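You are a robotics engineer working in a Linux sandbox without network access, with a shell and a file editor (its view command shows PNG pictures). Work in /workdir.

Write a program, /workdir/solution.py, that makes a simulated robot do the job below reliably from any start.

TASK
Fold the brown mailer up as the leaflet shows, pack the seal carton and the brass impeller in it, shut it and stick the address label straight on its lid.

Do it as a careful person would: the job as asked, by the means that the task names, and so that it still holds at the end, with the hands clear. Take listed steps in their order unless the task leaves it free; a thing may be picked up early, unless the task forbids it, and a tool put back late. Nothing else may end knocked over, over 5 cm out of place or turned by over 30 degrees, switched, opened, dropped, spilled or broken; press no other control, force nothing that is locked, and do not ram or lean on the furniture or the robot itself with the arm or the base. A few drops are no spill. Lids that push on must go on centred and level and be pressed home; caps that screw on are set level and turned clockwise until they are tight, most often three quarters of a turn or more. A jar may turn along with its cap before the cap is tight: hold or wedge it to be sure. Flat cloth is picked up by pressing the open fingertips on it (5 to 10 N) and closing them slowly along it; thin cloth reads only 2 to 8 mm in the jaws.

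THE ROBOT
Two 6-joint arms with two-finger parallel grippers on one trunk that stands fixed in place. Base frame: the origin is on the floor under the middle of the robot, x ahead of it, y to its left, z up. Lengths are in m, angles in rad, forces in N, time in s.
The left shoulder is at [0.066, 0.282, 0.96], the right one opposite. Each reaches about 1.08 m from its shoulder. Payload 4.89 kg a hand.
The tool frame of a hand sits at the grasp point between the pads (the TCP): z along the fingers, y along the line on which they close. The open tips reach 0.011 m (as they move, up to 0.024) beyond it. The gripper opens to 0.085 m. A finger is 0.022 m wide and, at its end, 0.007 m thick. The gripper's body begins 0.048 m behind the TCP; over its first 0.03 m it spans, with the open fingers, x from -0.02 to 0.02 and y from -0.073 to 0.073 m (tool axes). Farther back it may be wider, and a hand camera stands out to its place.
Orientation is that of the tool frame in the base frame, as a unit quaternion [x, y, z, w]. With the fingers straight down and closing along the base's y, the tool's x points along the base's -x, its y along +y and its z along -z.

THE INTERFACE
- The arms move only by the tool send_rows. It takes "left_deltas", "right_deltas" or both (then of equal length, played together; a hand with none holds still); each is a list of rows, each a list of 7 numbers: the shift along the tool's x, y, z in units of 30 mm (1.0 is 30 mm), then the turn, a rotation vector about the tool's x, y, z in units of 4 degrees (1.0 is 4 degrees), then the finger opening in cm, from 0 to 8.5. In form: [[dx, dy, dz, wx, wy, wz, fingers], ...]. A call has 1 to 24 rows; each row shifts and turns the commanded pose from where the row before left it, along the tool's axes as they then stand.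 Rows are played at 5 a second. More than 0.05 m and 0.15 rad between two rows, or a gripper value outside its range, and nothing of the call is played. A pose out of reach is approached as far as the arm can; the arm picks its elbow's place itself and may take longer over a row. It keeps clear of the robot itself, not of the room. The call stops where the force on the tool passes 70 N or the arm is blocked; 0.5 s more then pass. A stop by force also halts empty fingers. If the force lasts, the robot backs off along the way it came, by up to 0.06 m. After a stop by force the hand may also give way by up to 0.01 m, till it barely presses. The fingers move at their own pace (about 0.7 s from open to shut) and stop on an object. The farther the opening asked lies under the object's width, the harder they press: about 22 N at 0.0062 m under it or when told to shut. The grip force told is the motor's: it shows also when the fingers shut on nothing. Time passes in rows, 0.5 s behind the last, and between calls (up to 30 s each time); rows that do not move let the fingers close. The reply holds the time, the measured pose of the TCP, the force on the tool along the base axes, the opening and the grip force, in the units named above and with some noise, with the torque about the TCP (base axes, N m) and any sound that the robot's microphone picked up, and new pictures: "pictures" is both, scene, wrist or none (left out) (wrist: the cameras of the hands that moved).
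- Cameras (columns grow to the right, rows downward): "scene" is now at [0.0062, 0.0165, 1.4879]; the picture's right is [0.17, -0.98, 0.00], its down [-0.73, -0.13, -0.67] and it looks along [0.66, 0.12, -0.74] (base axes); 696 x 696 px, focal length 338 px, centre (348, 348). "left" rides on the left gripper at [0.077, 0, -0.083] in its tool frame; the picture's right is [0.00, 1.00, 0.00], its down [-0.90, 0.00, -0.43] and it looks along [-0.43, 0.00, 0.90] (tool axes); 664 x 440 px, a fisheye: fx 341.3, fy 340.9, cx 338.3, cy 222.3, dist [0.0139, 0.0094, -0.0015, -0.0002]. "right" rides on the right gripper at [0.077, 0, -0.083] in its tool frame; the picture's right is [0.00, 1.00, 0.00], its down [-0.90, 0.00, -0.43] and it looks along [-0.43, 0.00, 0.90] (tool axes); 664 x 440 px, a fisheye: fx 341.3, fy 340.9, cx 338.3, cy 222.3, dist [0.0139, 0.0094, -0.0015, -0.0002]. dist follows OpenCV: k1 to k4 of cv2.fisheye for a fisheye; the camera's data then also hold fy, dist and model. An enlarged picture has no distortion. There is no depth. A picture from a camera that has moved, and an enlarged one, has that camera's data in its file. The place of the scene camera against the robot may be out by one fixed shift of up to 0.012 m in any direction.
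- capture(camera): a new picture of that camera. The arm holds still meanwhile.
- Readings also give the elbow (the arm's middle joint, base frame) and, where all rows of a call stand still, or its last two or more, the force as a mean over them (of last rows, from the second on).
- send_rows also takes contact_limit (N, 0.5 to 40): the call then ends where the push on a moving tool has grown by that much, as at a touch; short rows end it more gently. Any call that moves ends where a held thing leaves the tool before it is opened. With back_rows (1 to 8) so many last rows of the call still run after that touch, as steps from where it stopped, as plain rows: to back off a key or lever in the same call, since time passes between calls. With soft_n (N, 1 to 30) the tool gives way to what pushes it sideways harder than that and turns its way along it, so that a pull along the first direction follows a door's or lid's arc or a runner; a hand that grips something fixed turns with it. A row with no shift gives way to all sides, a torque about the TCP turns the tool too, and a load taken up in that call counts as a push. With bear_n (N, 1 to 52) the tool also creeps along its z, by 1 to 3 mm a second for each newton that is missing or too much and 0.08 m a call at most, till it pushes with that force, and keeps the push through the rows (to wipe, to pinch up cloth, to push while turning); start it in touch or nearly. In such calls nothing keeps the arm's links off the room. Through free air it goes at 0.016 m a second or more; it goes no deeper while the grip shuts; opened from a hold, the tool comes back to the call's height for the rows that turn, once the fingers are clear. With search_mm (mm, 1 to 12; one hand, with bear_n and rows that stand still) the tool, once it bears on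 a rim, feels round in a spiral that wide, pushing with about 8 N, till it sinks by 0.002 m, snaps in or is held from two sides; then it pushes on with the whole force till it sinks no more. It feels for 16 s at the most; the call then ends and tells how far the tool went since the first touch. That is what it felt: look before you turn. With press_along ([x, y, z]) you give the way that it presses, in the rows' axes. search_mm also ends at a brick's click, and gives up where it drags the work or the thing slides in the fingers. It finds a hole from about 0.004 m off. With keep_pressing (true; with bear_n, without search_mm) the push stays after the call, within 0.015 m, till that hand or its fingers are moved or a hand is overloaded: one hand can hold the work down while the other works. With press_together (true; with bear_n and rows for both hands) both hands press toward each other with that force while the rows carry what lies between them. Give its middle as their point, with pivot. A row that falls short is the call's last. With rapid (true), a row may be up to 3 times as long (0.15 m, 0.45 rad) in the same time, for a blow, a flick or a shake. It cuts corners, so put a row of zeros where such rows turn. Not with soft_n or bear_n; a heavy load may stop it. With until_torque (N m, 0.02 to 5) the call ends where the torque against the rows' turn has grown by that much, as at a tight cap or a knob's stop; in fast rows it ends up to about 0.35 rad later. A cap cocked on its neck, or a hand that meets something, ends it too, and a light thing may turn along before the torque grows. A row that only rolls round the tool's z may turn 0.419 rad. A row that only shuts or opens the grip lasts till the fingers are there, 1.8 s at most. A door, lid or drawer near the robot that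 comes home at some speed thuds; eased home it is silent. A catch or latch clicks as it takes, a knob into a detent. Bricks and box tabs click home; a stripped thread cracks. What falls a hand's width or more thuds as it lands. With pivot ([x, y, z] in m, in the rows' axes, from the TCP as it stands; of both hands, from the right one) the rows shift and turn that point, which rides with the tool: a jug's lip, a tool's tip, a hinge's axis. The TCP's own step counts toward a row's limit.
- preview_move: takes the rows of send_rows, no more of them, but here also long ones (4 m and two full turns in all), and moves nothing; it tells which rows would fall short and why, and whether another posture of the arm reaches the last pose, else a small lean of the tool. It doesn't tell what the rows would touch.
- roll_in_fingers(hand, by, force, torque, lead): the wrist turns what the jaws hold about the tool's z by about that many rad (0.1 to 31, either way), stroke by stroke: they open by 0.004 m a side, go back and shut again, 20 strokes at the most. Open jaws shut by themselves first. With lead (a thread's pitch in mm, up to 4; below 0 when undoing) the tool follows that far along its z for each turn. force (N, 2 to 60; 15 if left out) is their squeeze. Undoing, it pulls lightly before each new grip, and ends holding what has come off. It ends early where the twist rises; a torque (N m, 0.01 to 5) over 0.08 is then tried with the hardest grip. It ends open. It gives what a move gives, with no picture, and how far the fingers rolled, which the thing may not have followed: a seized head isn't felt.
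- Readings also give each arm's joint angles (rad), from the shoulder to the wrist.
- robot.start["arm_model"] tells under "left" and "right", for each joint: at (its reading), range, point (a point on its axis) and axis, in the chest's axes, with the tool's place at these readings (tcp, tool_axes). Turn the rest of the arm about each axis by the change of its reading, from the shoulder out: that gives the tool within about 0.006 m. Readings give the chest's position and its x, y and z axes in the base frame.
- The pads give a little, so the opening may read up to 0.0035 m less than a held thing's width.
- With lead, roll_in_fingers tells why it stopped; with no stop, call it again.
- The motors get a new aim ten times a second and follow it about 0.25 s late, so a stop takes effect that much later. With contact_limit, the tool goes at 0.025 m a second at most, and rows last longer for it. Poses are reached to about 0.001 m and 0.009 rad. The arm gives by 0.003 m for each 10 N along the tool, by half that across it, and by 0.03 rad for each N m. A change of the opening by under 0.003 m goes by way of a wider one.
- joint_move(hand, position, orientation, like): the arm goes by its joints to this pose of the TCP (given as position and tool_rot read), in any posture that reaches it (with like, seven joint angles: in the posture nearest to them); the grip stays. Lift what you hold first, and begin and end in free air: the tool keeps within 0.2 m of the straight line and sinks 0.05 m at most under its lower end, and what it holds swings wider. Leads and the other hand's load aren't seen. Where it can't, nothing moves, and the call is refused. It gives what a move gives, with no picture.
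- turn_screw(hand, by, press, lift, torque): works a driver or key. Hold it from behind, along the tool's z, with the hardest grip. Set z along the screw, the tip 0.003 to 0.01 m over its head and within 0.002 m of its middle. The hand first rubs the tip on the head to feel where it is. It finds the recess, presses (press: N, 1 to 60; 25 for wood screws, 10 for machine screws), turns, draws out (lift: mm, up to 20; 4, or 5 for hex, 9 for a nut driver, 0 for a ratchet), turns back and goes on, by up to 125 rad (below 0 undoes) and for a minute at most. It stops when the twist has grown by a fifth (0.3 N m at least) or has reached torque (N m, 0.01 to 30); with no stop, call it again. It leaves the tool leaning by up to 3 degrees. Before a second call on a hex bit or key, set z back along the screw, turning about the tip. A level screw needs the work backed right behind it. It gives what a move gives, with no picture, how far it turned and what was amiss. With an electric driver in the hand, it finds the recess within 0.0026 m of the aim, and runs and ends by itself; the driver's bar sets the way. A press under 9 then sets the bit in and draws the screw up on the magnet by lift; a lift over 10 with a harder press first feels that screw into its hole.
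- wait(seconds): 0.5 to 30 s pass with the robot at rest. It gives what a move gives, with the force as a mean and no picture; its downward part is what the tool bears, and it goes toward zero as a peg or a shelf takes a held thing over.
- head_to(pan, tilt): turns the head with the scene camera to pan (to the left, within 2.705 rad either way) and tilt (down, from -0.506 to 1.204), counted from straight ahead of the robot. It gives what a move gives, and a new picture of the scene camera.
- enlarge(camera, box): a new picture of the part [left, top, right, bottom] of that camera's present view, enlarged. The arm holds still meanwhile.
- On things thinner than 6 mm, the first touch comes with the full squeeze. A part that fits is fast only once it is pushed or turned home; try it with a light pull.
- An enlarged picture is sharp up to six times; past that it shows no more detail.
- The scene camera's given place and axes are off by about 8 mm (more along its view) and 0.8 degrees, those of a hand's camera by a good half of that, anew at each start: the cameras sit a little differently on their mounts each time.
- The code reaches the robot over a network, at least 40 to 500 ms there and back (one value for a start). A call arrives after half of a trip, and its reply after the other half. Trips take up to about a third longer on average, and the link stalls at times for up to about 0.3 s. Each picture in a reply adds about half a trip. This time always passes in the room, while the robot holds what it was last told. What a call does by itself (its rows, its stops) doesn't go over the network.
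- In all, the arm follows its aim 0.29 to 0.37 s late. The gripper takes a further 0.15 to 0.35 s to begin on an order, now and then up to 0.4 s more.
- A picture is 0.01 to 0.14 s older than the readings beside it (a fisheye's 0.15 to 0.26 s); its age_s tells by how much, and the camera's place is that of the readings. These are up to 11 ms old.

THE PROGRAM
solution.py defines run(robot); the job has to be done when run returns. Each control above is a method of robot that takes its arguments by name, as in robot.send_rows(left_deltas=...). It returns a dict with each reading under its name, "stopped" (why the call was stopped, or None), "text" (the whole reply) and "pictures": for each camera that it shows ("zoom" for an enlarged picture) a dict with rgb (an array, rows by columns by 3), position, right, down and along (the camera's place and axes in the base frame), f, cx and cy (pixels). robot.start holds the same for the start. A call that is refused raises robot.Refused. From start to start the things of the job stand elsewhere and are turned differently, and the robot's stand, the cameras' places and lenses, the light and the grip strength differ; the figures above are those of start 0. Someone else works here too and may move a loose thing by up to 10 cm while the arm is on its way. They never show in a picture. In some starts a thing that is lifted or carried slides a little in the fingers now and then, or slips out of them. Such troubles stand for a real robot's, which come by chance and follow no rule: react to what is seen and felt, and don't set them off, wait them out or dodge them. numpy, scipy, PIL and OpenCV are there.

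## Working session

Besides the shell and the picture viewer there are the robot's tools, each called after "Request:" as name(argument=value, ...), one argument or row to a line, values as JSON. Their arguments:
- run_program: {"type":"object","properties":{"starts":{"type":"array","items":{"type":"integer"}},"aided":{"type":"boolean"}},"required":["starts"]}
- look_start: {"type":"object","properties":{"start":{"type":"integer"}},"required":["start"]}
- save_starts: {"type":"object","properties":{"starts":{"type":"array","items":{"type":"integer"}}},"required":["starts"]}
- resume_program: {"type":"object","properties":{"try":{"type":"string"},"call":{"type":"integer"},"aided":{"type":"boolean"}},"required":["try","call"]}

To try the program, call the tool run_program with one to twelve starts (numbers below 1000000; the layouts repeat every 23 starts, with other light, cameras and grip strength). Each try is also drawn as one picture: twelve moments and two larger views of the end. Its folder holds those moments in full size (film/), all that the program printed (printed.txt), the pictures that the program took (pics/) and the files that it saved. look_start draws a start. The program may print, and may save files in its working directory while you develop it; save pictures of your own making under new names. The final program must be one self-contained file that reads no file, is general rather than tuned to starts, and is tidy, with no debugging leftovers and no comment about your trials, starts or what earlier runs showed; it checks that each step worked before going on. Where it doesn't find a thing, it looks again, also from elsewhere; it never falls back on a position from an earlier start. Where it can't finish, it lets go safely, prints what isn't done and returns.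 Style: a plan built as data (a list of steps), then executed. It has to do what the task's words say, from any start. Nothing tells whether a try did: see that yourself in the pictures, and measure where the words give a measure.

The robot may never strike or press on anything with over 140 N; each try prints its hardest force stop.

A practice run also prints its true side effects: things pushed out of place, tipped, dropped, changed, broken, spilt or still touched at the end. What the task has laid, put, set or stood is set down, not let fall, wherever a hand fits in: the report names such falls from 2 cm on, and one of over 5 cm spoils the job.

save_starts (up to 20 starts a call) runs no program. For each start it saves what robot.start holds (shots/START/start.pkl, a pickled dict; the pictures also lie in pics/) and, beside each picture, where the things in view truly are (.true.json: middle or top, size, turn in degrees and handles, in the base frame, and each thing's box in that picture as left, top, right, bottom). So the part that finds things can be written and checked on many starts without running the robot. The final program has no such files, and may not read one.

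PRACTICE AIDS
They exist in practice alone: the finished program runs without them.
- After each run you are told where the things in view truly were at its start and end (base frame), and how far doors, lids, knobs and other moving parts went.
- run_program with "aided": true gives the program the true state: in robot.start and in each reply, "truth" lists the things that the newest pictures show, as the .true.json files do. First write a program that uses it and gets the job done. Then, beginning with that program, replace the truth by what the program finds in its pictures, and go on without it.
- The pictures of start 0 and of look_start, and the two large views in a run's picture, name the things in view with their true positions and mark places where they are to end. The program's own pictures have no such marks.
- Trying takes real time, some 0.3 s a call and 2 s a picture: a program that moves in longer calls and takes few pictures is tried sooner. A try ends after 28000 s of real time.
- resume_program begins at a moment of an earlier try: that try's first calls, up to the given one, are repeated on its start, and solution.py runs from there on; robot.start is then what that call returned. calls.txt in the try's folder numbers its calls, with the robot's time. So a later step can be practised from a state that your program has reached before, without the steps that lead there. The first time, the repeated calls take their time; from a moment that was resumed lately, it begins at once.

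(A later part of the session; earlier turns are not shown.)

View /tmp/a.png

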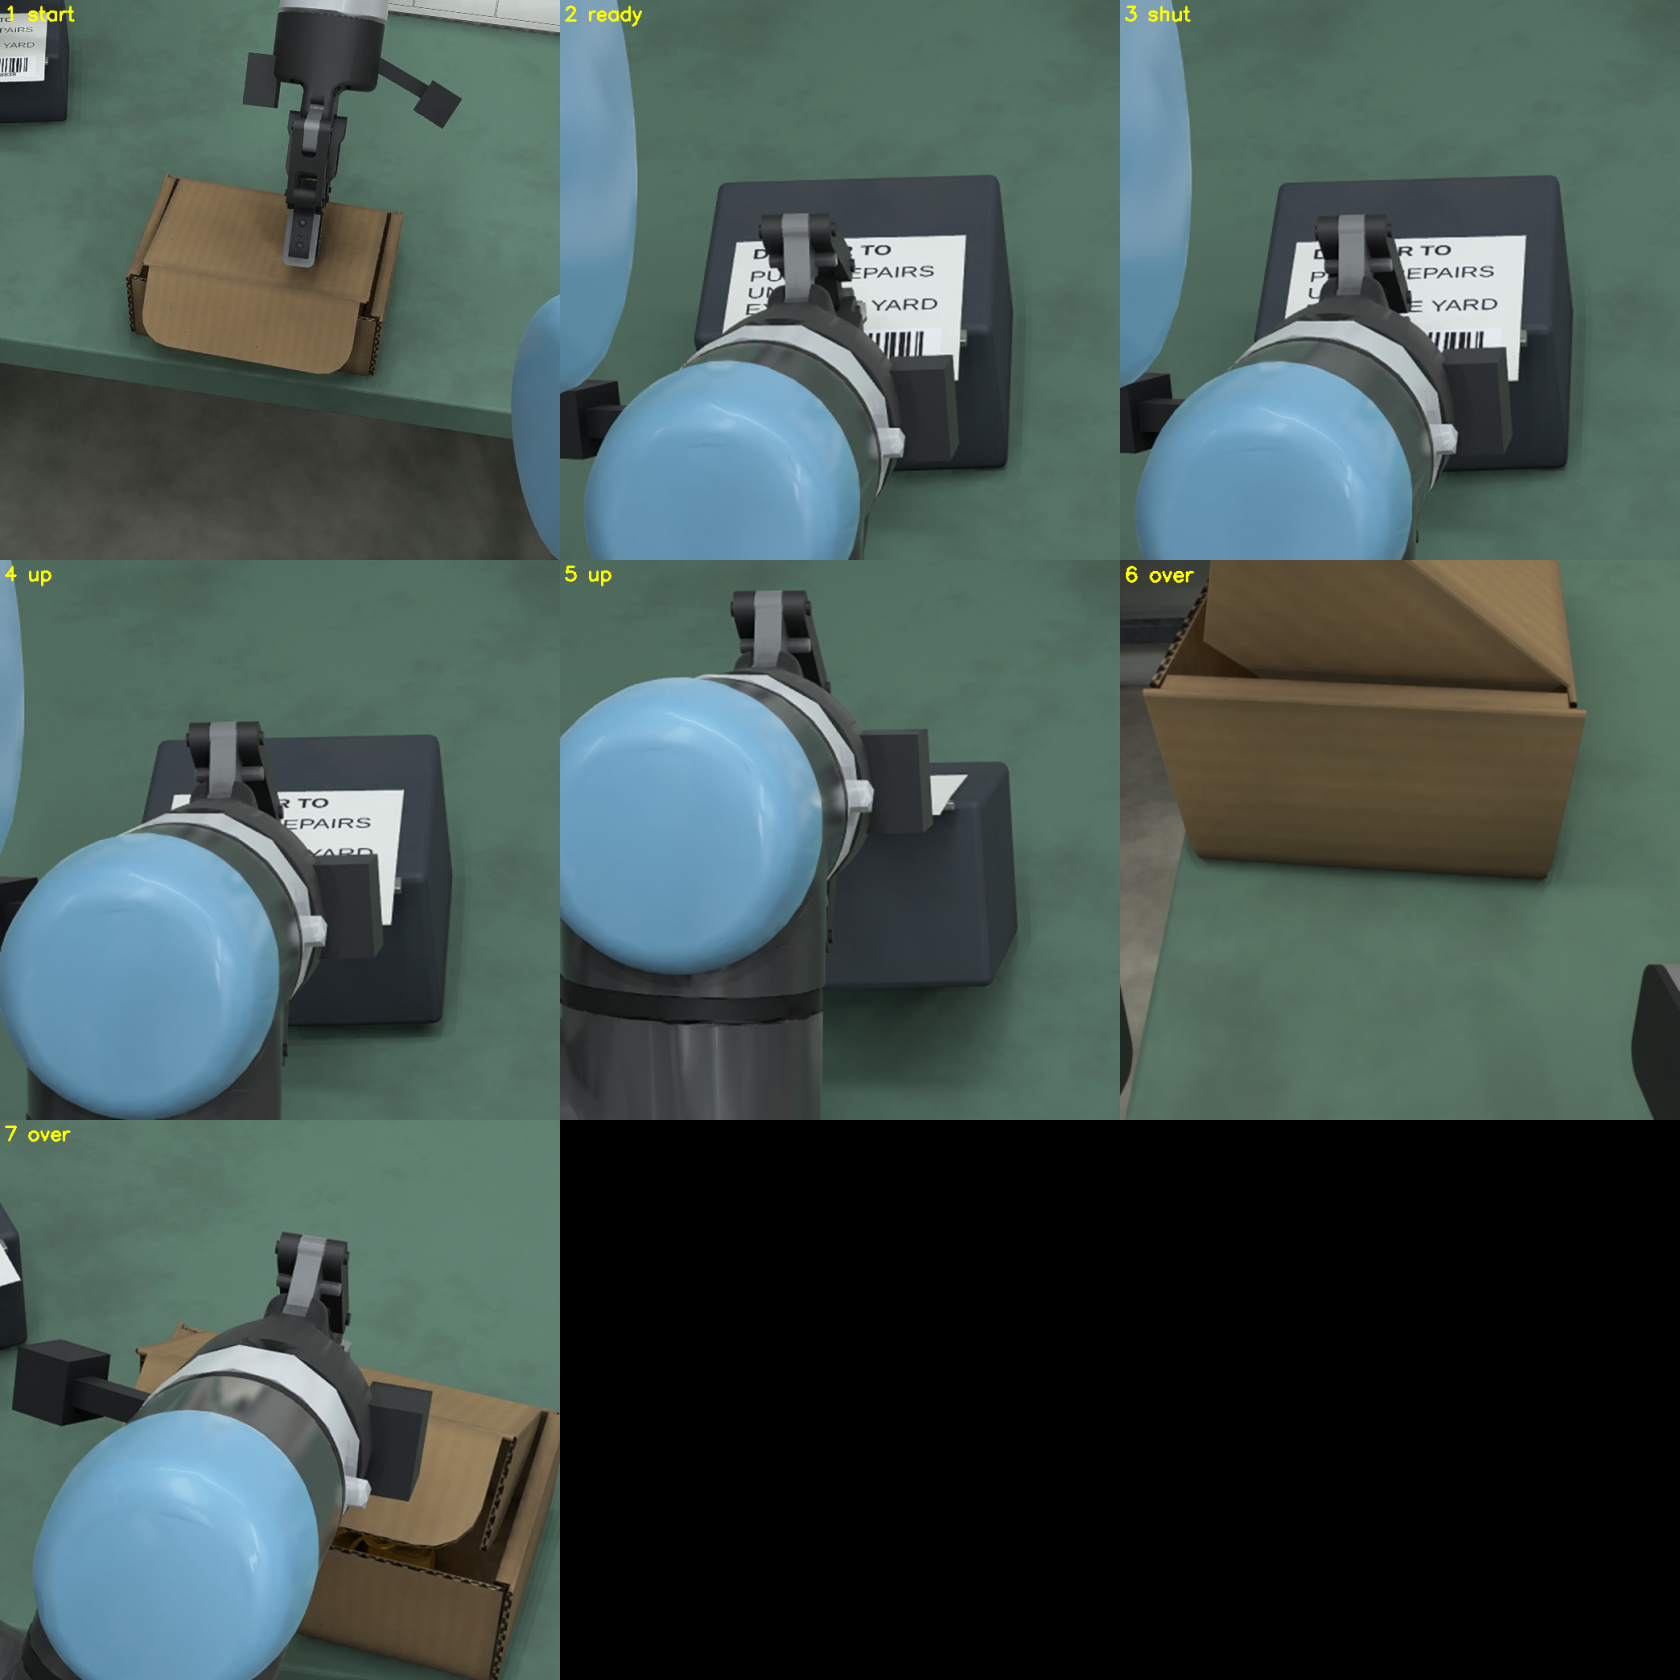

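```bash
cd /workdir; ls; ls dev; wc -l dev/*.py; cat dev/core.py
```

```text
dev
pics
runs
shots
solution.py
start0
core.py
dbg.py
e1.py
e2.py
e3.py
e4.py
e5.py
e6.py
e7.py
e8.py
f1.py
f2.py
f3.py
kin.py
lay.py
lib0.py
lib1.py
lib2.py
loc.py
mont.py
rep.py
t.py
vis.py
   192 dev/core.py
    41 dev/dbg.py
    48 dev/e1.py
    80 dev/e2.py
    92 dev/e3.py
    34 dev/e4.py
   117 dev/e5.py
   128 dev/e6.py
   125 dev/e7.py
    29 dev/e8.py
   126 dev/f1.py
    94 dev/f2.py
    18 dev/f3.py
    40 dev/kin.py
    25 dev/lay.py
    13 dev/lib0.py
    90 dev/lib1.py
    90 dev/lib2.py
    14 dev/loc.py
     8 dev/mont.py
   230 dev/rep.py
     1 dev/t.py
    14 dev/vis.py
  1649 total
import re, time
import cv2
import numpy as np
from scipy.spatial.transform import Rotation

HANDS = ('left', 'right')
TABLE = 740.0
UP = np.array([0., 0., 1.])


class Failed(Exception):
    """A step did not have the effect it should have."""


def sind(a): return np.sin(np.radians(a))
def cosd(a): return np.cos(np.radians(a))
def vec(*a): return np.array(a, float)
def turn(v): return Rotation.from_rotvec(np.radians(v)).as_matrix()
def turn_z(a): return turn([0, 0, a])
def other(hand): return HANDS[hand == 'left']


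def pose(x, y, z, az=-90, lx=0, ly=0, gap=0):
    """Fingertip place, bearing of the hand camera, lean of the hand towards x and y, opening."""
    return vec(x, y, z, az, lx, ly, gap)


def but(p, **changes):
    """Pose p with some entries set (x=...) or shifted (dx=...)."""
    p = p.copy()
    names = ('x', 'y', 'z', 'az', 'lx', 'ly', 'gap')
    for name, value in changes.items():
        if name in names:
            p[names.index(name)] = value
        else:
            p[names.index(name[1:])] += value
    return p


def mirrored(p):
    return p * vec(-1, 1, 1, -1, -1, 1, 1) - vec(0, 0, 0, 180, 0, 0, 0)


def tool_axes(p):
    return turn([-p[5], p[4], 0]) @ turn_z(p[3]) @ np.diag([1., -1., -1.])


def tip_reach(gap):
    """How far the fingertips stand beyond the tool's centre point."""
    return np.sqrt(57.5 ** 2 - (np.clip(gap, 0, 85) / 2 - 5.5) ** 2) - 33.6


def tcp(p):
    axes = tool_axes(p)
    return p[:3] - axes[:, 2] * tip_reach(p[6]), axes


def pose_of(tip, axes, gap, bearing):
    """The pose with these tool axes, its camera's bearing counted near the given one."""
    top = -axes[:, 2]
    lean = top[:2] / max(np.hypot(*top[:2]), 1e-9) * np.degrees(np.arccos(np.clip(top[2], -1, 1)))
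    camera = turn([-lean[1], lean[0], 0]).T @ axes[:, 0]
    return np.r_[tip, (np.degrees(np.arctan2(camera[1], camera[0])) - bearing + 180) % 360 - 180 + bearing, lean, gap]


def swung(p, centre, rotation):
    """Pose p turned about a point."""
    return pose_of(centre + turn(rotation) @ (p[:3] - centre), turn(rotation) @ tool_axes(p), p[6], p[3])


def opened(p, gap):
    """Pose p with another opening and the hand where it was."""
    return np.r_[p[:3] + tool_axes(p)[:, 2] * (tip_reach(gap) - tip_reach(p[6])), p[3:6], gap]


def drawn_back(p, distance):
    return np.r_[p[:3] - tool_axes(p)[:, 2] * distance, p[3:]]


class Frame:
    """A frame on the table top: at yaw 0 its x points to the robot's right and its y away from it."""

    def __init__(self, x, y, yaw=0.0):
        self.origin, self.yaw, self.axes = vec(x, y, TABLE), yaw, turn_z(yaw - 90)

    def point(self, p): return np.asarray(p, float) @ self.axes.T + self.origin
    def local(self, p): return (np.asarray(p, float) - self.origin) @ self.axes

    def to_base(self, p):
        return np.r_[self.point(p[:3]), p[3] + self.yaw - 90, self.axes[:2, :2] @ p[4:6], p[6]]

    def from_base(self, p):
        return np.r_[self.local(p[:3]), p[3] - self.yaw + 90, p[4:6] @ self.axes[:2, :2], p[6]]


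class Arms:
    """Moves the hands along poses given in self.frame."""

    def __init__(self, robot):
        self.robot, self.reading, self.frame = robot, robot.start, Frame(700, 0)
        self.target = {h: self.measured(h, self.gap(h) * (self.gap(h) > 2)) for h in HANDS}
        self.clicks, self.patience = 0, 6

    def gap(self, hand): return float(np.clip(1000 * self.reading[hand + '_finger_gap'], 0, 85))

    def measured(self, hand, gap):
        axes = Rotation.from_quat(self.reading[hand + '_tool_rot']).as_matrix()
        return pose_of(1000 * vec(*self.reading[hand + '_position']) + axes[:, 2] * tip_reach(gap), axes, gap, -180)

    def at(self, hand): return self.frame.from_base(self.measured(hand, self.target[hand][6]))
    def aim(self, hand): return self.frame.from_base(self.target[hand])

    def force(self, hand):
        return vec(*self.reading.get(hand + '_mean force', self.reading[hand + '_contact_force'])) @ self.frame.axes

    def resync(self, hand, turned=False):
        n = 6 if turned else 3
        self.target[hand][:n] = self.measured(hand, self.target[hand][6])[:n]

    def send(self, **call):
        self.reading = self.robot.send_rows(**call)
        self.clicks += sum(line.count('click') for line in self.reading['text'].splitlines() if 'heard' in line)
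        return self.reading

    def move(self, paths, step=45, swing=8.2, still=0, push=None, **options):
        """Play the hands' paths together, waypoint by waypoint. True if a force stopped them."""
        for h in paths:
            if np.linalg.norm(self.force(h)) < 3.5 and np.linalg.norm((self.at(h) - self.aim(h))[:3]) > 1.5:
                self.resync(h)
        count = max(map(len, paths.values()))
        ahead = [{h: self.frame.to_base(path[min(i, len(path) - 1)]) for h, path in paths.items()} for i in range(count)]
        ahead = self.divided(ahead, step, swing) + ahead[-1:] * still
        stopped = None
        while ahead and not stopped:
            part, ahead = ahead[:24], ahead[24:]
            rows = {h + '_deltas': [self.row(a, b[h]) for a, b in zip([self.target[h]] + [p[h] for p in part], part)] for h in paths}
            if push is not None:
                way = tool_axes(self.target[next(iter(paths))]).T @ self.frame.axes @ push
                options['press_along'] = [float(x) for x in way / np.linalg.norm(way)]
            stopped = self.send(**rows, **options)['stopped']
            for h in paths:
                self.target[h] = part[-1][h].copy()
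                if stopped or ('bear_n' in options and not ahead):
                    self.resync(h, turned=bool(stopped))
            if stopped and 'left the tool' in stopped:
                row = re.search(r'row (\d+)', stopped + self.reading['text'])
                rest = part[int(row.group(1)) - 1 if row else -1:] + ahead
                ahead, stopped = (self.divided(rest[:1], step, swing) + rest[1:]) * (self.patience > 0), None
                self.patience -= 1
        self.patience = 6
        return bool(stopped)

    def divided(self, waypoints, step, swing):
        """The way through the waypoints in pieces that each fit into one row."""
        way = [{h: self.target[h] for h in waypoints[0]}]
        for end in waypoints:
            start, n = way[-1], 1
            while not all(self.fits(np.linspace(start[h], end[h], n + 1), step, swing) for h in end):
                n += 1
            way += [{h: opened(start[h] + (end[h] - start[h]) * i / n, end[h][6]) for h in end} for i in range(1, n + 1)]
        return way[1:]

    def fits(self, poses, step, swing):
        rows = np.array([self.row(a, b) for a, b in zip(poses, poses[1:])])
        return (np.linalg.norm(rows[:, :3], axis=1).max() * 30 <= step + 1e-3
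                and np.linalg.norm(rows[:, 3:6], axis=1).max() * 4 <= swing + 1e-3)

    @staticmethod
    def row(a, b):
        (p, axes), (q, next_axes) = tcp(a), tcp(b)
        spin = Rotation.from_matrix(axes.T @ next_axes).as_rotvec(degrees=True)
        return [round(float(x), 6) for x in (*(axes.T @ (q - p) / 30), *(spin / 4), b[6] / 10)]

    def go(self, hand, *path, **options): return self.move({hand: path}, **options)

    def settle(self, hand, goal, tolerance=0.8):
        """Take out what is left of the error at the end of a move."""
        for _ in range(3):
            if np.abs(self.at(hand)[:3] - goal[:3]).max() < tolerance:
                return
            self.resync(hand)
            self.go(hand, goal, still=1)

    def press(self, hand, newtons, way=-UP, rows=5):
        """Bear on what lies ahead and keep bearing. True once the force has built up."""
        for _ in range(5):
            self.go(hand, self.aim(hand), still=rows - 1, bear_n=newtons, keep_pressing=True, push=way)
            if -self.reading_force(hand) @ way > 0.7 * newtons:
                return True
        return False

    def reading_force(self, hand): return vec(*self.reading[hand + '_contact_force']) @ self.frame.axes
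```

```bash
cd /workdir; cat dev/dbg.py; cat dev/f1.py
```

```text
np.set_printoptions(precision=1, suppress=True, linewidth=200)
class Dev(Arms):
    def __init__(s, robot):
        super().__init__(robot); s.n = 0; s.A = {}; s.local = hasattr(type(robot), 'shot'); s.cam = None; s.calls = 0; s.seen = set(); s.t0 = time.time()
    def send(s, **k):
        r = super().send(**k); s.calls += 1
        t = [l for l in r['text'].split('time_s')[0].strip().split('\n') if l and 'changed by as much' not in l]
        t += [l for l in r['text'].split('time_s')[-1].split('\n')[1:] if l and not l.startswith(('left_', 'right_', 'chest', 'head pan', 'left joints', 'right joints'))]
        t = [l for l in t if not (l.startswith(('stops so far', 'hardest')) and l in s.seen)]; s.seen |= set(t)
        if t: print('  !!', ' | '.join(t)[:260])
        if 'would meet' in r['text'] or 'blocked' in r['text'] or 'passed' in (r['stopped'] or ''):
            s.bad = getattr(s, 'bad', 0) + 1
            if s.bad > getattr(s, 'allow', 0): raise Failed('blocked')
        return r
    def log(s, t='', hs=HANDS):
        print(t, 't=%.0f' % s.reading['time_s'], *[h[0].upper() + str(s.at(h)[:3]) + ' F' + str(s.force(h)) + (' g%.1f' % s.gap(h) if s.target[h][6] or s.gap(h) > 1 else '') for h in ([hs] if isinstance(hs, str) else hs)], (s.reading['stopped'] or '')[:30])
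    def snap(s, name, p=(0, 30, 40), w=75, real=True, **k):
        if not s.local and not real: return
        s.n += 1; c = s.frame.point(p) / 1000
        if s.local:
            s.robot.shot('%d %s' % (s.n, name), c, **k); r = s.robot.reply(None)
        else:
            if s.cam is None: s.cam = s.robot.start['pictures'].get('scene') or s.robot.capture(camera='scene')['pictures']['scene']
            m = s.cam; d = c - m['position']
            u = m['cx'] + m['f'] * (d @ m['right']) / (d @ m['along']); v = m['cy'] + m['f'] * (d @ m['down']) / (d @ m['along'])
            r = s.robot.enlarge(camera='scene', box=[int(u - w), int(v - w), int(u + w), int(v + w)]); s.calls += 1
            im = r['pictures']['zoom']['rgb'][:, :, ::-1].copy(); cv2.putText(im, '%d %s' % (s.n, name), (5, 25), 0, 0.8, (0, 255, 255), 2); cv2.imwrite('s%02d.png' % s.n, im)
        s.state('#%d %s' % (s.n, name), r)
    def state(s, name, r=None, hs=()):
        out = []
        for t in (r or s.reading).get('truth') or []:
            if 'now' in t:
                n = t['name'][13:]; s.A[n] = t['now']
                if abs(t['now'] - (90 if getattr(s, 'formed', 0) and n.split()[-1] in ('ear', 'wall', 'top') else 0)) > (3 if getattr(s, 'formed', 0) else 1.5): out.append((''.join(w[0] for w in n.split()).upper() if n != 'lid' else 'Lid') + '=%.0f' % t['now'])
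            elif t['name'] == 'brown mailer':
                s.true = Frame(1000 * t['centre'][0], 1000 * t['centre'][1], t['yaw'] + 90)
                out.append('@%s %.0f/%s' % (s.frame.local(1000 * np.array(t['centre'])).round(), s.true.yaw - s.frame.yaw, t['tilt']))
        print('  c%d t%.0f' % (s.calls, s.reading['time_s']), name, ' '.join(sorted(out)), *[h[0].upper() + str(s.at(h)[:3]) + ' F' + str(s.force(h)) + (' g%.1f' % s.gap(h) if s.target[h][6] or s.gap(h) > 1 else '') for h in ([hs] if isinstance(hs, str) else hs)], *(['| ' + ' '.join(k + (':%.0f' % v if v > 0.2 else '') for k, v in sorted(s.robot.touch.items()) if not k.endswith('>floor'))] if s.local and getattr(s, 'verbose', 0) else []))
        if s.local: s.robot.touch = {}
    def wait(s, t): s.reading = s.robot.wait(seconds=t); s.calls += 1

def side_of(hand): return (lambda p: p) if hand == 'right' else mirrored

def under(hinge, L, a, lean=45, ov=14):
    """(outward, up) place of a leaning fingertip that holds a panel at angle a"""
    d = vec(cosd(a), sind(a)); axis = vec(sind(lean), cosd(lean)); face = vec(-cosd(lean), sind(lean))
    c = d * L - axis * ov if a < 90 - lean else d * (L - ov)
    return vec(hinge, 1.5) + c + 1.5 * vec(sind(a), -cosd(a)) - 11 * face

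def at_tuck(a):
    n = np.interp(a, [0, 30, 60, 90], [28, 24, 17, 9]); z = np.interp(a, [0, 30, 60, 90], [0, 0, 6, 12]); r = 190
    return pose(54, 56.5 + r * cosd(a) + n * sind(a), 1.5 + r * sind(a) - n * cosd(a) - z, az=-165, lx=np.interp(a, [30, 90], [58, 48]), ly=15)

def back_wall(b):
    b.move({'left': [pose(0, -100, 70, ly=-50), pose(0, -100, 16, ly=-50)], 'right': [pose(130, 200, 90, az=-180, lx=40), pose(110, 262, 30, az=-165, lx=58, ly=15)]})
    b.go('left', pose(0, -100, -11, ly=-50), step=8); b.snap('tilt', (50, 50, 20), az=-90, el=10, width=0.5)
    b.go('right', pose(54, 246, 30, az=-165, lx=58, ly=15), step=20); b.state('in')
    b.go('left', pose(0, -100, 16, ly=-50), pose(0, -90, 40, ly=-55), pose(-15, 2, 45, ly=-66), pose(-15, 2, 24, ly=-66), step=20); b.state('over')
    b.go('left', pose(-15, 2, 12, ly=-66), step=4)
    b.press('left', 30); b.snap('under', (50, 50, 20), az=-120, el=20, width=0.5, real=False); b.state('held')
    def v(a, x=35, r=48):
        return pose(x, 56.5 + r * cosd(a) + 11 * sind(a), 1.5 + r * sind(a) - 11 * cosd(a), az=-160, lx=np.interp(a, [90, 135], [35, 25]), ly=np.interp(a, [90, 135], [32, 0]))
    for k in (range(25, 52, 13), range(64, 91, 13)):
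        b.go('right', *[at_tuck(a) for a in k], step=30); b.snap('90', (0, 50, 100), real=False, az=-110); b.state('up', hs='right')
    b.go('right', v(93, 50, 170), v(95, 45, 100), v(95), step=30); b.snap('95', (0, 50, 100), real=False, az=-110); b.state('95', hs='right')
    b.go('right', *[v(a) for a in (110, 128)], step=15); b.state('128', hs='right')
    b.go('right', *[v(a) for a in (140, 150, 157)], step=8, still=2); b.state('over', hs='right'); b.wait(15); b.snap('135', (0, 0, 60), az=-90, el=10); b.log('over')
    b.go('right', v(140), v(120), v(100), v(80), v(65), step=12); b.go('right', but(v(60), x=175, dy=10, dz=20)); b.snap('rel')

def front_wall(b):
    def w(a, **k):
        u, z = under(56.5, 62.9, a, **k); return pose(22, -u, z, ly=-45)
    b.move({'left': [pose(-60, -30, 80, lx=-28, ly=-20), pose(-20, 20, 30, lx=-28, ly=-12), pose(-20, 20, 8, lx=-28, ly=-12)], 'right': [pose(200, 0, 140, az=-135, lx=20), pose(120, -150, 80, ly=-45), pose(30, -150, 10, ly=-45)]})
    b.press('left', 35); b.state('held')
    b.go('right', but(w(-8), dy=-25), w(-8), *[w(a) for a in (5, 18, 30, 44, 60, 75, 90)], *[w(a, ov=13) for a in (105, 120, 132)], step=15, still=8); b.state('over', hs='right')
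    b.go('right', *[w(a) for a in (110, 85, 60)], pose(50, -105, 90, ly=-40)); b.state('rel')

PARK = pose(190, -70, 130, az=-110, lx=20, ly=-15)
GRIP = pose(45, -56.5, 22, az=0, lx=18)
def grip(b, hand):
    m = side_of(hand); o = other(hand); n = side_of(o); g = but(GRIP, dy=-10, gap=60)
    b.go(hand, m(but(drawn_back(g, 85), dx=25)), m(drawn_back(g, 60)), m(g)); b.go(hand, m(but(GRIP, gap=14)), still=2); b.go(hand, m(GRIP), still=4); b.state('grip', hs=HANDS)
    p = b.aim(o)
    if p[1] > -30: b.go(o, but(p, dz=20)); b.go(o, n(pose(60, -5, 110, lx=28, ly=-12)), n(PARK))
    else: b.go(o, but(p, gap=24), still=2); b.go(o, drawn_back(but(p, gap=24), 75), n(but(PARK, az=-60)), n(PARK))
    b.snap('held'); b.log('held')

def ears(b, hand):
    m = side_of(hand); s = 1 if hand == 'right' else -1
    def w(e, x, y, z, bearing, lean=55): return m(pose(x, e * y, z, az=-180 + e * bearing, lx=lean * cosd(bearing), ly=e * lean * sind(bearing)))
    for e in (-1, 1):
        v = dict(p=(s * 90, e * 40, 30), az=180 + s * 20, el=70, width=0.3, real=False)
        b.go(hand, w(e, 165, 100, 45, 30), w(e, 130, 80, 17, 30), w(e, 126, 52, 17, 20), w(e, 112, 32, 18, 5), w(e, 92, 24, 20, -10), w(e, 72, 27, 22, -20), w(e, 61, 37, 22, -25), step=25, still=4); b.state('ear')
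        b.go(hand, w(e, 72, 24, 24, -20), w(e, 125, 16, 28, 0), w(e, 175, 0, 45, 0)); b.state('rel')

def beside(edge, hinge, r, a, ov=24):
    n = vec(0, -sind(a), cosd(a)); E = vec(edge, hinge + r * cosd(a), 1.5 + r * sind(a))
    return E - ov * vec(.707, 0, .707) - n * np.interp(a, [0, 30, 60, 90, 135], [17, 18, 16, 13, 0])

def fork(a, fold, gap, r=30):
    g = vec(93.2, 1.5) + sum(L * vec(cosd(t), sind(t)) for L, t in ((63.1, a), (6.9, a + fold / 2), (r, a + fold)))
    return pose(g[0], 0, g[1], lx=90 - a - fold, gap=gap)

def raise_side(b, hand):
    m = side_of(hand); s = 1 if hand == 'right' else -1
    v = dict(p=(s * 100, 0, 50), az=180, el=25, width=0.3)
    def w(a, ov):
        along, u, z = beside(52, 93.2, 104, a, ov); return m(pose(u, -along, z, ly=-45))
    b.go(hand, m(pose(200, -90, 40, ly=-45)), but(w(-3, 20), dy=-30, dz=-15), but(w(-3, 20), dz=-15)); b.snap('ready', real=False, **v)
    b.go(hand, *[w(a, 22) for a in (0, 12, 25, 40, 55, 70, 87)], step=20); b.snap('85', **v)

def crease_side(b, hand):
    m = side_of(hand); s = 1 if hand == 'right' else -1
    v = dict(p=(s * 120, 0, 50), az=180 + s * 10, el=20, width=0.35)
    f = lambda *a, **k: m(fork(*a, **k))
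    b.go(hand, but(f(50, 0, 60, 90), dy=-70), f(50, 0, 60, 90), f(50, 0, 60)); b.snap('ready', real=False, **v)
    b.go(hand, f(50, 0, 4), still=2); b.state('grip', hs=hand)
    b.go(hand, *[f(50 - 35 * min(1, 1.5 * t), 122 * t, 4) for t in np.linspace(0.1, 1, 10)], still=10); b.snap('folded', **v); b.log('folded')
    b.go(hand, *[f(15 + 37 * t, 122 - 57 * t, 4) for t in np.linspace(0.2, 1, 5)]); b.state('back', hs=hand)
    b.go(hand, f(52, 65, 30), still=2); b.go(hand, f(52, 65, 30, 85)); b.snap('free', real=False, **v); b.state('free')

def upright(b, hand):
    m = side_of(hand)
    b.go(hand, m(pose(170, 60, 150, az=-180, lx=45)), m(pose(150, 170, 150, az=-180, lx=50)), m(but(at_tuck(58), dy=10)), *[m(at_tuck(a)) for a in (70, 82, 94)], still=1); b.state('back', hs=hand)
    b.go(hand, m(at_tuck(80)), m(but(at_tuck(80), x=190)), m(PARK)); b.state('rel')

def roll(b, hand):
    m = side_of(hand); s = 1 if hand == 'right' else -1
    v = dict(p=(s * 90, 0, 50), az=180, el=25, width=0.3)
    def die(x, z, lean, gap, y=0, ly=0):
        "the pad face of the inner finger ends at x, z"
        return m(pose(x + gap / 2 * cosd(lean), y, z - gap / 2 * sind(lean), lx=lean, ly=ly, gap=gap))
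    b.go(hand, die(104, 104, 10, 0, -25, -30), die(104, 104, 12, 70, -25, -30), step=15, still=2); b.snap('a', real=False, **v)
    b.go(hand, die(84, 102, 20, 70, -8, -10), die(65, 94, 20, 70), die(50, 82, 20, 70), step=20); b.state('b')
    b.go(hand, die(45, 62, 15, 62), die(50, 42, 8, 48), die(62, 34, 0, 36, 10, -15), step=10); b.state('d', hs=hand)
    b.go(hand, m(pose(86, 22, 26, ly=-35, gap=24)), m(pose(89.8, 24, 21, ly=-35, gap=6.5)), step=8, still=3); b.state('pinch', hs=hand)
    b.press(hand, 50); b.state('pressed', hs=hand)
    b.go(hand, but(b.aim(hand), gap=10), still=6, bear_n=50, keep_pressing=True, push=-UP); b.state('gap 10', hs=hand)
    b.go(hand, but(b.aim(hand), gap=30, dz=20), still=1); b.go(hand, m(pose(89.8, 0, 100, ly=-20, gap=30))); b.snap('done', **v)

def pull(b, goal):
    p = lambda c, z: pose(148.7 + c, 68.8 + c, z)
    both = lambda *P: {'left': [mirrored(q) for q in P], 'right': list(P)}
    b.move(both(p(6, 120), p(6, 12))); b.move(both(p(6, 2)), still=1)
    b.move(both(p(6, 2)), still=3, bear_n=4, keep_pressing=True)
    z = {h: b.aim(h)[2] for h in HANDS}; start = b.frame
    def at(h, t):
        f = Frame(*(start.origin + t * (goal.origin - start.origin))[:2], start.yaw + t * (goal.yaw - start.yaw))
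        return start.from_base(f.to_base(side_of(h)(but(p(0.6, z[h]), y=68.8))))
    b.move({h: [at(h, t) for t in (0, .25, .5, .75, 1)] for h in HANDS}, step=14, bear_n=4, keep_pressing=True, still=1); b.frame = goal
    b.move(both(p(4, 3), p(4, 40))); b.snap('pulled', w=110)


def run(robot):
    b = Dev(robot); b.frame = Frame(724.1, 101.2, -13.1); b.verbose = b.local and __import__('os').environ.get('V')
    todo = globals().get('ARG') or TODO
    if todo[0] != 'P':
        b.frame = Frame(622, 90); b.snap('start', real=True); b.frame = b.true
        for h in HANDS:
            if b.gap(h) < 5: b.target[h][6] = 0
    for c in todo:
        h = 'right' if c.isupper() else 'left'
        b.formed = c.upper() in 'KIHWTDLA'; STAGE[c.upper()](b, h)
        if c in 'PBF': b.frame = b.true
        elif c in 'Gg': b.frame = Frame(*b.frame.point([b.frame.local(b.true.origin)[0], 0, 0])[:2], b.frame.yaw)
STAGE = {'P': lambda b, h: pull(b, Frame(622, 90)), 'B': lambda b, h: back_wall(b), 'F': lambda b, h: front_wall(b), 'E': ears, 'S': raise_side, 'U': upright, 'R': roll, 'G': grip}
```

```bash
cd /workdir; cat dev/f2.py; cat dev/f3.py; cat dev/t.py
```

```text
def push_back(b, hand):
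    m = side_of(hand); b.go(other(hand), side_of(other(hand))(PARK))
    b.go(hand, m(but(GRIP, dy=60)), step=14); b.frame = Frame(*b.frame.point([0, 60, 0])[:2], b.frame.yaw)
    b.go(hand, m(but(GRIP, gap=24)), still=2); b.go(hand, m(drawn_back(but(GRIP, gap=24), 80)), m(but(PARK, az=-60)), m(PARK)); b.snap('back', w=100)

def item(b, name):
    t = [t for t in b.seen_items if t['name'] == name]
    return b.frame.local(1000 * np.array(t[0]['centre'])), t[0]['yaw'] + 90 - b.frame.yaw

def pack(b, hand):
    v = dict(p=(0, 0, 30), az=180, el=50, width=0.35)
    b.seen_items = b.reading['truth'] if b.local else b.robot.capture(camera='scene')['truth']
    found = {n: item(b, n) for n in ('seal carton', 'brass impeller')}
    for name, width, x, y, az in (('seal carton', 48, -12, 2, -90), ('brass impeller', 52, 23, 2, -52)):
        c, yaw = found[name]; a = (yaw % 180 - 180) if width == 48 else az
        g = pose(c[0], c[1], 6, az=a, gap=width + 24)
        b.go(hand, pose(250, -10, 110), but(g, z=110), but(g, z=40)); b.go(hand, but(g, z=10), step=15, still=1); g = but(g, z=4, gap=width - 9); b.go(hand, g, still=3); b.snap('held', p=c, real=False, el=20, width=0.2); b.state('held', hs=hand)
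        p = pose(x, y, 7, az=az, gap=width - 9)
        b.go(hand, but(g, z=36), but(p, x=max(c[0], 235), z=36), but(p, x=190, z=36), but(p, x=150, z=84), but(p, z=84), step=30, still=2); b.snap('over', real=False, el=10, width=0.3)
        b.go(hand, but(p, z=16), step=15); b.go(hand, but(p, z=3), contact_limit=4); b.state('down', hs=hand)
        p = opened(but(b.aim(hand), dz=1), width + 8); b.go(hand, p, still=2); b.snap('put', **v)
        if width == 48:
            p = but(p, x=-41, z=21, lx=22, gap=60); b.go(hand, p, step=10, still=1); b.snap('nudged', **v)
            p = but(p, x=-20, z=60, lx=10); b.go(hand, p)
        b.go(hand, but(p, z=100))
    b.go(hand, PARK); b.snap('packed', **v)

HINGE = vec(0, 62, 64)
def on_lid(p, closed=-5): return swung(p, HINGE, [closed, 0, 0])
def both(*P): return {'left': [mirrored(q) for q in P], 'right': list(P)}
def wing_grip(a, gap=0, back=0): return on_lid(swung(drawn_back(pose(108, 62, 108, az=0, lx=50, gap=gap), back), vec(81.8, 62, 0), [0, 0, -a]))
def tuck_grip(a, gap=0, back=0): return on_lid(swung(drawn_back(pose(36, 62, 196, az=TAZ, lx=45, gap=gap), back), vec(0, 62, 173.6), [a, 0, 0]))
TAZ = 0; PG = 9

def tuck(b, hand):
    v = dict(p=(0, 40, 130), az=-130, el=15, width=0.45); way = pose(230, 20, 190, az=-30, lx=40, gap=45)
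    b.move({'left': [mirrored(p) for p in (way, wing_grip(0, 45, 70), wing_grip(0, 45))], 'right': [but(way, z=230), tuck_grip(0, 45, 70), tuck_grip(0, 45)]}); b.snap('ready', real=False, **v)
    b.move({'left': [mirrored(wing_grip(0, 14))], 'right': [tuck_grip(0, 14)]}, still=1); b.move({'left': [mirrored(wing_grip(0))], 'right': [tuck_grip(0)]}, still=3); b.state('gripped', hs=HANDS)
    b.go(hand, *[tuck_grip(a) for a in np.linspace(0, 82, 6)[1:]], still=5); b.snap('folded', **v); b.log('folded')
    b.go(hand, *[tuck_grip(a) for a in (62, 43)]); b.go(hand, tuck_grip(43, 24), still=2); b.go(hand, tuck_grip(43, 24, 65))
    def die(across, up, behind): return on_lid(pose(15, 62 - across / 2 + behind / 2, 173.6 + up, az=TAZ, lx=45, gap=across + behind))
    b.go(hand, but(die(22, 66, 16), dx=45), die(22, 52, 16), die(29, 25, 9), die(32, 6, 6), die(32, -6, 2), step=15, still=2); b.snap('120', **v)
    b.go(hand, die(32, 6, 6), die(30, 30, 12), step=15); b.go(hand, but(die(30, 30, 12), x=140), wing_grip(0, 45, 60), wing_grip(0, 45)); b.snap('free', **v)
    b.go(hand, wing_grip(0, 14), still=1); b.go(hand, wing_grip(0), still=3); b.state('gripped', hs=HANDS)

def swing(b, hand):
    v = dict(p=(0, 40, 130), az=180, el=60, width=0.45)
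    for h in ('right', 'left'):
        m = side_of(h)
        b.go(h, *[m(wing_grip(a)) for a in range(15, 106, 15)], still=2); b.snap('swung', **v); b.log('swung')
        b.go(h, *[m(wing_grip(a)) for a in (88, 71, 54)])
    b.move(both(wing_grip(54, 24)), still=2); b.move(both(wing_grip(54, 24, 55))); b.snap('free', **v)

def wing(b, hand):
    v = dict(p=(0, 50, 120), az=180, el=60, width=0.4)
    def die(across, out, behind): return on_lid(pose(81.8 + out, 62 - across / 2 + behind / 2, 120, az=0, lx=65, gap=across + behind))
    b.move(both(die(24, 70, 16), die(24, 34, 16))); b.snap('ready', real=False, **v)
    b.move(both(die(27, 12, 13), die(30, -4, 10), die(30, -18, 4), die(26, -28, 3)), step=12); b.snap('130', **v)
    b.move(both(die(14, -30, 2.5)), step=15, still=1); b.move(both(die(PG - 1.5, -30, 1.5)), still=4); b.snap('pinched', real=False, **v); b.state('pinched', hs=HANDS)
    b.move(both(die(14, -30, 4), die(28, -26, 6), die(32, -10, 10), die(30, 10, 12), die(30, 60, 12)), step=15); b.snap('free', **v)

def lid_point(lid, r): return vec(np.interp(lid, [0, 25], [62, 57]), 64.4) + r * vec(-sind(lid), cosd(lid))
def behind(lid, gap, d, lift=0, lean=0, tilt=0):
    "the rear fingertip on the lid, d from its fold"
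    y, z = lid_point(lid, 109.6 - d) + 1.5 * vec(cosd(lid), sind(lid))
    return pose(20, y - gap / 2 * cosd(tilt), z - gap / 2 * sind(tilt) + lift + 11 * sind(lean), az=0, lx=lean, ly=-tilt, gap=gap)
def straddle(lid, fold, d=34, lean=0):
    half = 90 - fold / 2
    return behind(lid, 2 * (d * sind(half) + 1.5 * cosd(half)), d, lean=lean, tilt=lid - half)

def shut(b, hand):
    v = dict(p=(0, 0, 100), az=-100, el=10, width=0.45); t = pose(98, 0, 70, az=0, lx=22)
    b.move({'left': [mirrored(p) for p in (pose(170, 0, 140, az=0, lx=35), but(t, z=100), but(t, z=76))], 'right': [pose(170, 40, 190, az=0, lx=45, gap=52), pose(110, 45, 235, az=0, lx=45, gap=80)]}); b.press('left', 15); b.state('top', hs='left')
    import os; E = vec(*eval(os.environ.get('E', '0,0,0'))); b.frame = Frame(*b.frame.point(E[:3])[:2], b.frame.yaw)
    b.go(hand, behind(-12, 80, 10, lift=50, lean=40, tilt=-10), behind(-12, 80, 10, lean=40, tilt=-10)); b.snap('ready', real=False, **v)
    b.go(hand, behind(5, 80, 10, lean=35, tilt=-14), behind(25, 80, 12, lean=20, tilt=-18), behind(45, 80, 16, tilt=-20), step=18); b.snap('44', **v)
    b.go(hand, behind(45, 72, 26, tilt=-24), *[straddle(l, f, d) for l, f, d in ((45, 56, 38), (45, 70, 39), (45, 82, 39), (46, 93, 39), (48, 104, 38))], behind(52, 40, 36, tilt=19), step=15, still=1); b.snap('52', **v); b.log('52')
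    b.go(hand, behind(60, 40, 36, tilt=26), behind(66, 40, 35, tilt=26), step=8); b.snap('66', **v); b.log('66')
    b.go(hand, behind(72, 40, 33, tilt=17), behind(78, 40, 32, tilt=7), behind(85, 40, 32, tilt=-6), step=8); b.snap('85', **v)
    for a in (90, 94, 97):
        b.go(hand, behind(a, 40, 32, tilt=-16), step=4, still=2); b.state(str(a), hs=hand)
        if b.force(hand)[2] > 12: break
    b.snap('shut', **v); b.wait(3)
    b.go(hand, but(b.aim(hand), dz=15), step=3); b.state('eased', hs=hand); b.move({'right': [but(b.aim(hand), dz=70), pose(190, -60, 160, az=-30, lx=30)], 'left': [but(b.aim('left'), dz=30), mirrored(pose(190, -60, 160, az=-30, lx=30))]}); b.wait(3); b.snap('end', **v)
STAGE.update(K=push_back, I=pack, H=swing, W=wing, T=tuck, L=shut)

def peek(b, hand):
    hand = 'left'; box = b.frame; b.frame = Frame(857, 378, -76 + 90)
    for i, p in enumerate((pose(0, -110, 125, az=-90, ly=-45, gap=40), pose(-110, -50, 110, az=0, lx=-60, gap=40))):
        b.go(hand, but(p, dz=60), p)
        if not b.local: im = b.robot.capture(camera='left')['pictures']['left']['rgb']; cv2.imwrite('peek%d.png' % i, im[:, :, ::-1])
    b.go(hand, but(p, dz=60)); b.snap('feeder', p=(0, 0, 60), w=35); b.frame = box; b.snap('box')
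STAGE['A'] = peek

def side_view(b, name):
    b.n += 1
    if b.local: return
    im = b.robot.enlarge(camera='right', box=[218, 90, 458, 330])['pictures']['zoom']['rgb'][:, :, ::-1].copy(); cv2.putText(im, '%d %s' % (b.n, name), (5, 25), 0, 0.8, (0, 255, 255), 2); cv2.imwrite('s%02d.png' % b.n, im)

def label(b, hand):
    hand = 'left'; box = b.frame; b.go('right', pose(215, 0, 70, az=-180, lx=68, gap=85)); b.frame = Frame(857, 378, -76 + 90)
    g = pose(0, -33, 75, az=LAZ, ly=-60, gap=34); v = dict(p=(0, 0, 80), w=35)
    b.go(hand, but(drawn_back(g, 70), dz=30), drawn_back(g, 40)); b.go(hand, g, step=15, still=1); b.snap('ready', **v)
    g = but(g, gap=0); b.go(hand, but(g, gap=8), still=1); b.go(hand, g, still=4); b.snap('shut', **v); b.log('shut', hand)
    for dy, dz in ((1, 12), (5, 28), (12, 48), (12, 75)):
        b.go(hand, but(g, dy=dy, dz=dz), step=8); b.log('up %d' % dz, hand)
        if dz in (28, 75): b.snap('up', **v)
    b.frame = box; p = but(g, x=19.5, y=-22, z=150); v = dict(p=(0, 0, 80), w=45)
    b.go(hand, but(p, x=-100), p, still=2); side_view(b, 'over'); b.snap('over', **v)
    print([t for t in b.reading['truth'] if 'address' in t['name']])
STAGE['A'] = label; LAZ = -180
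TODO='A'
```

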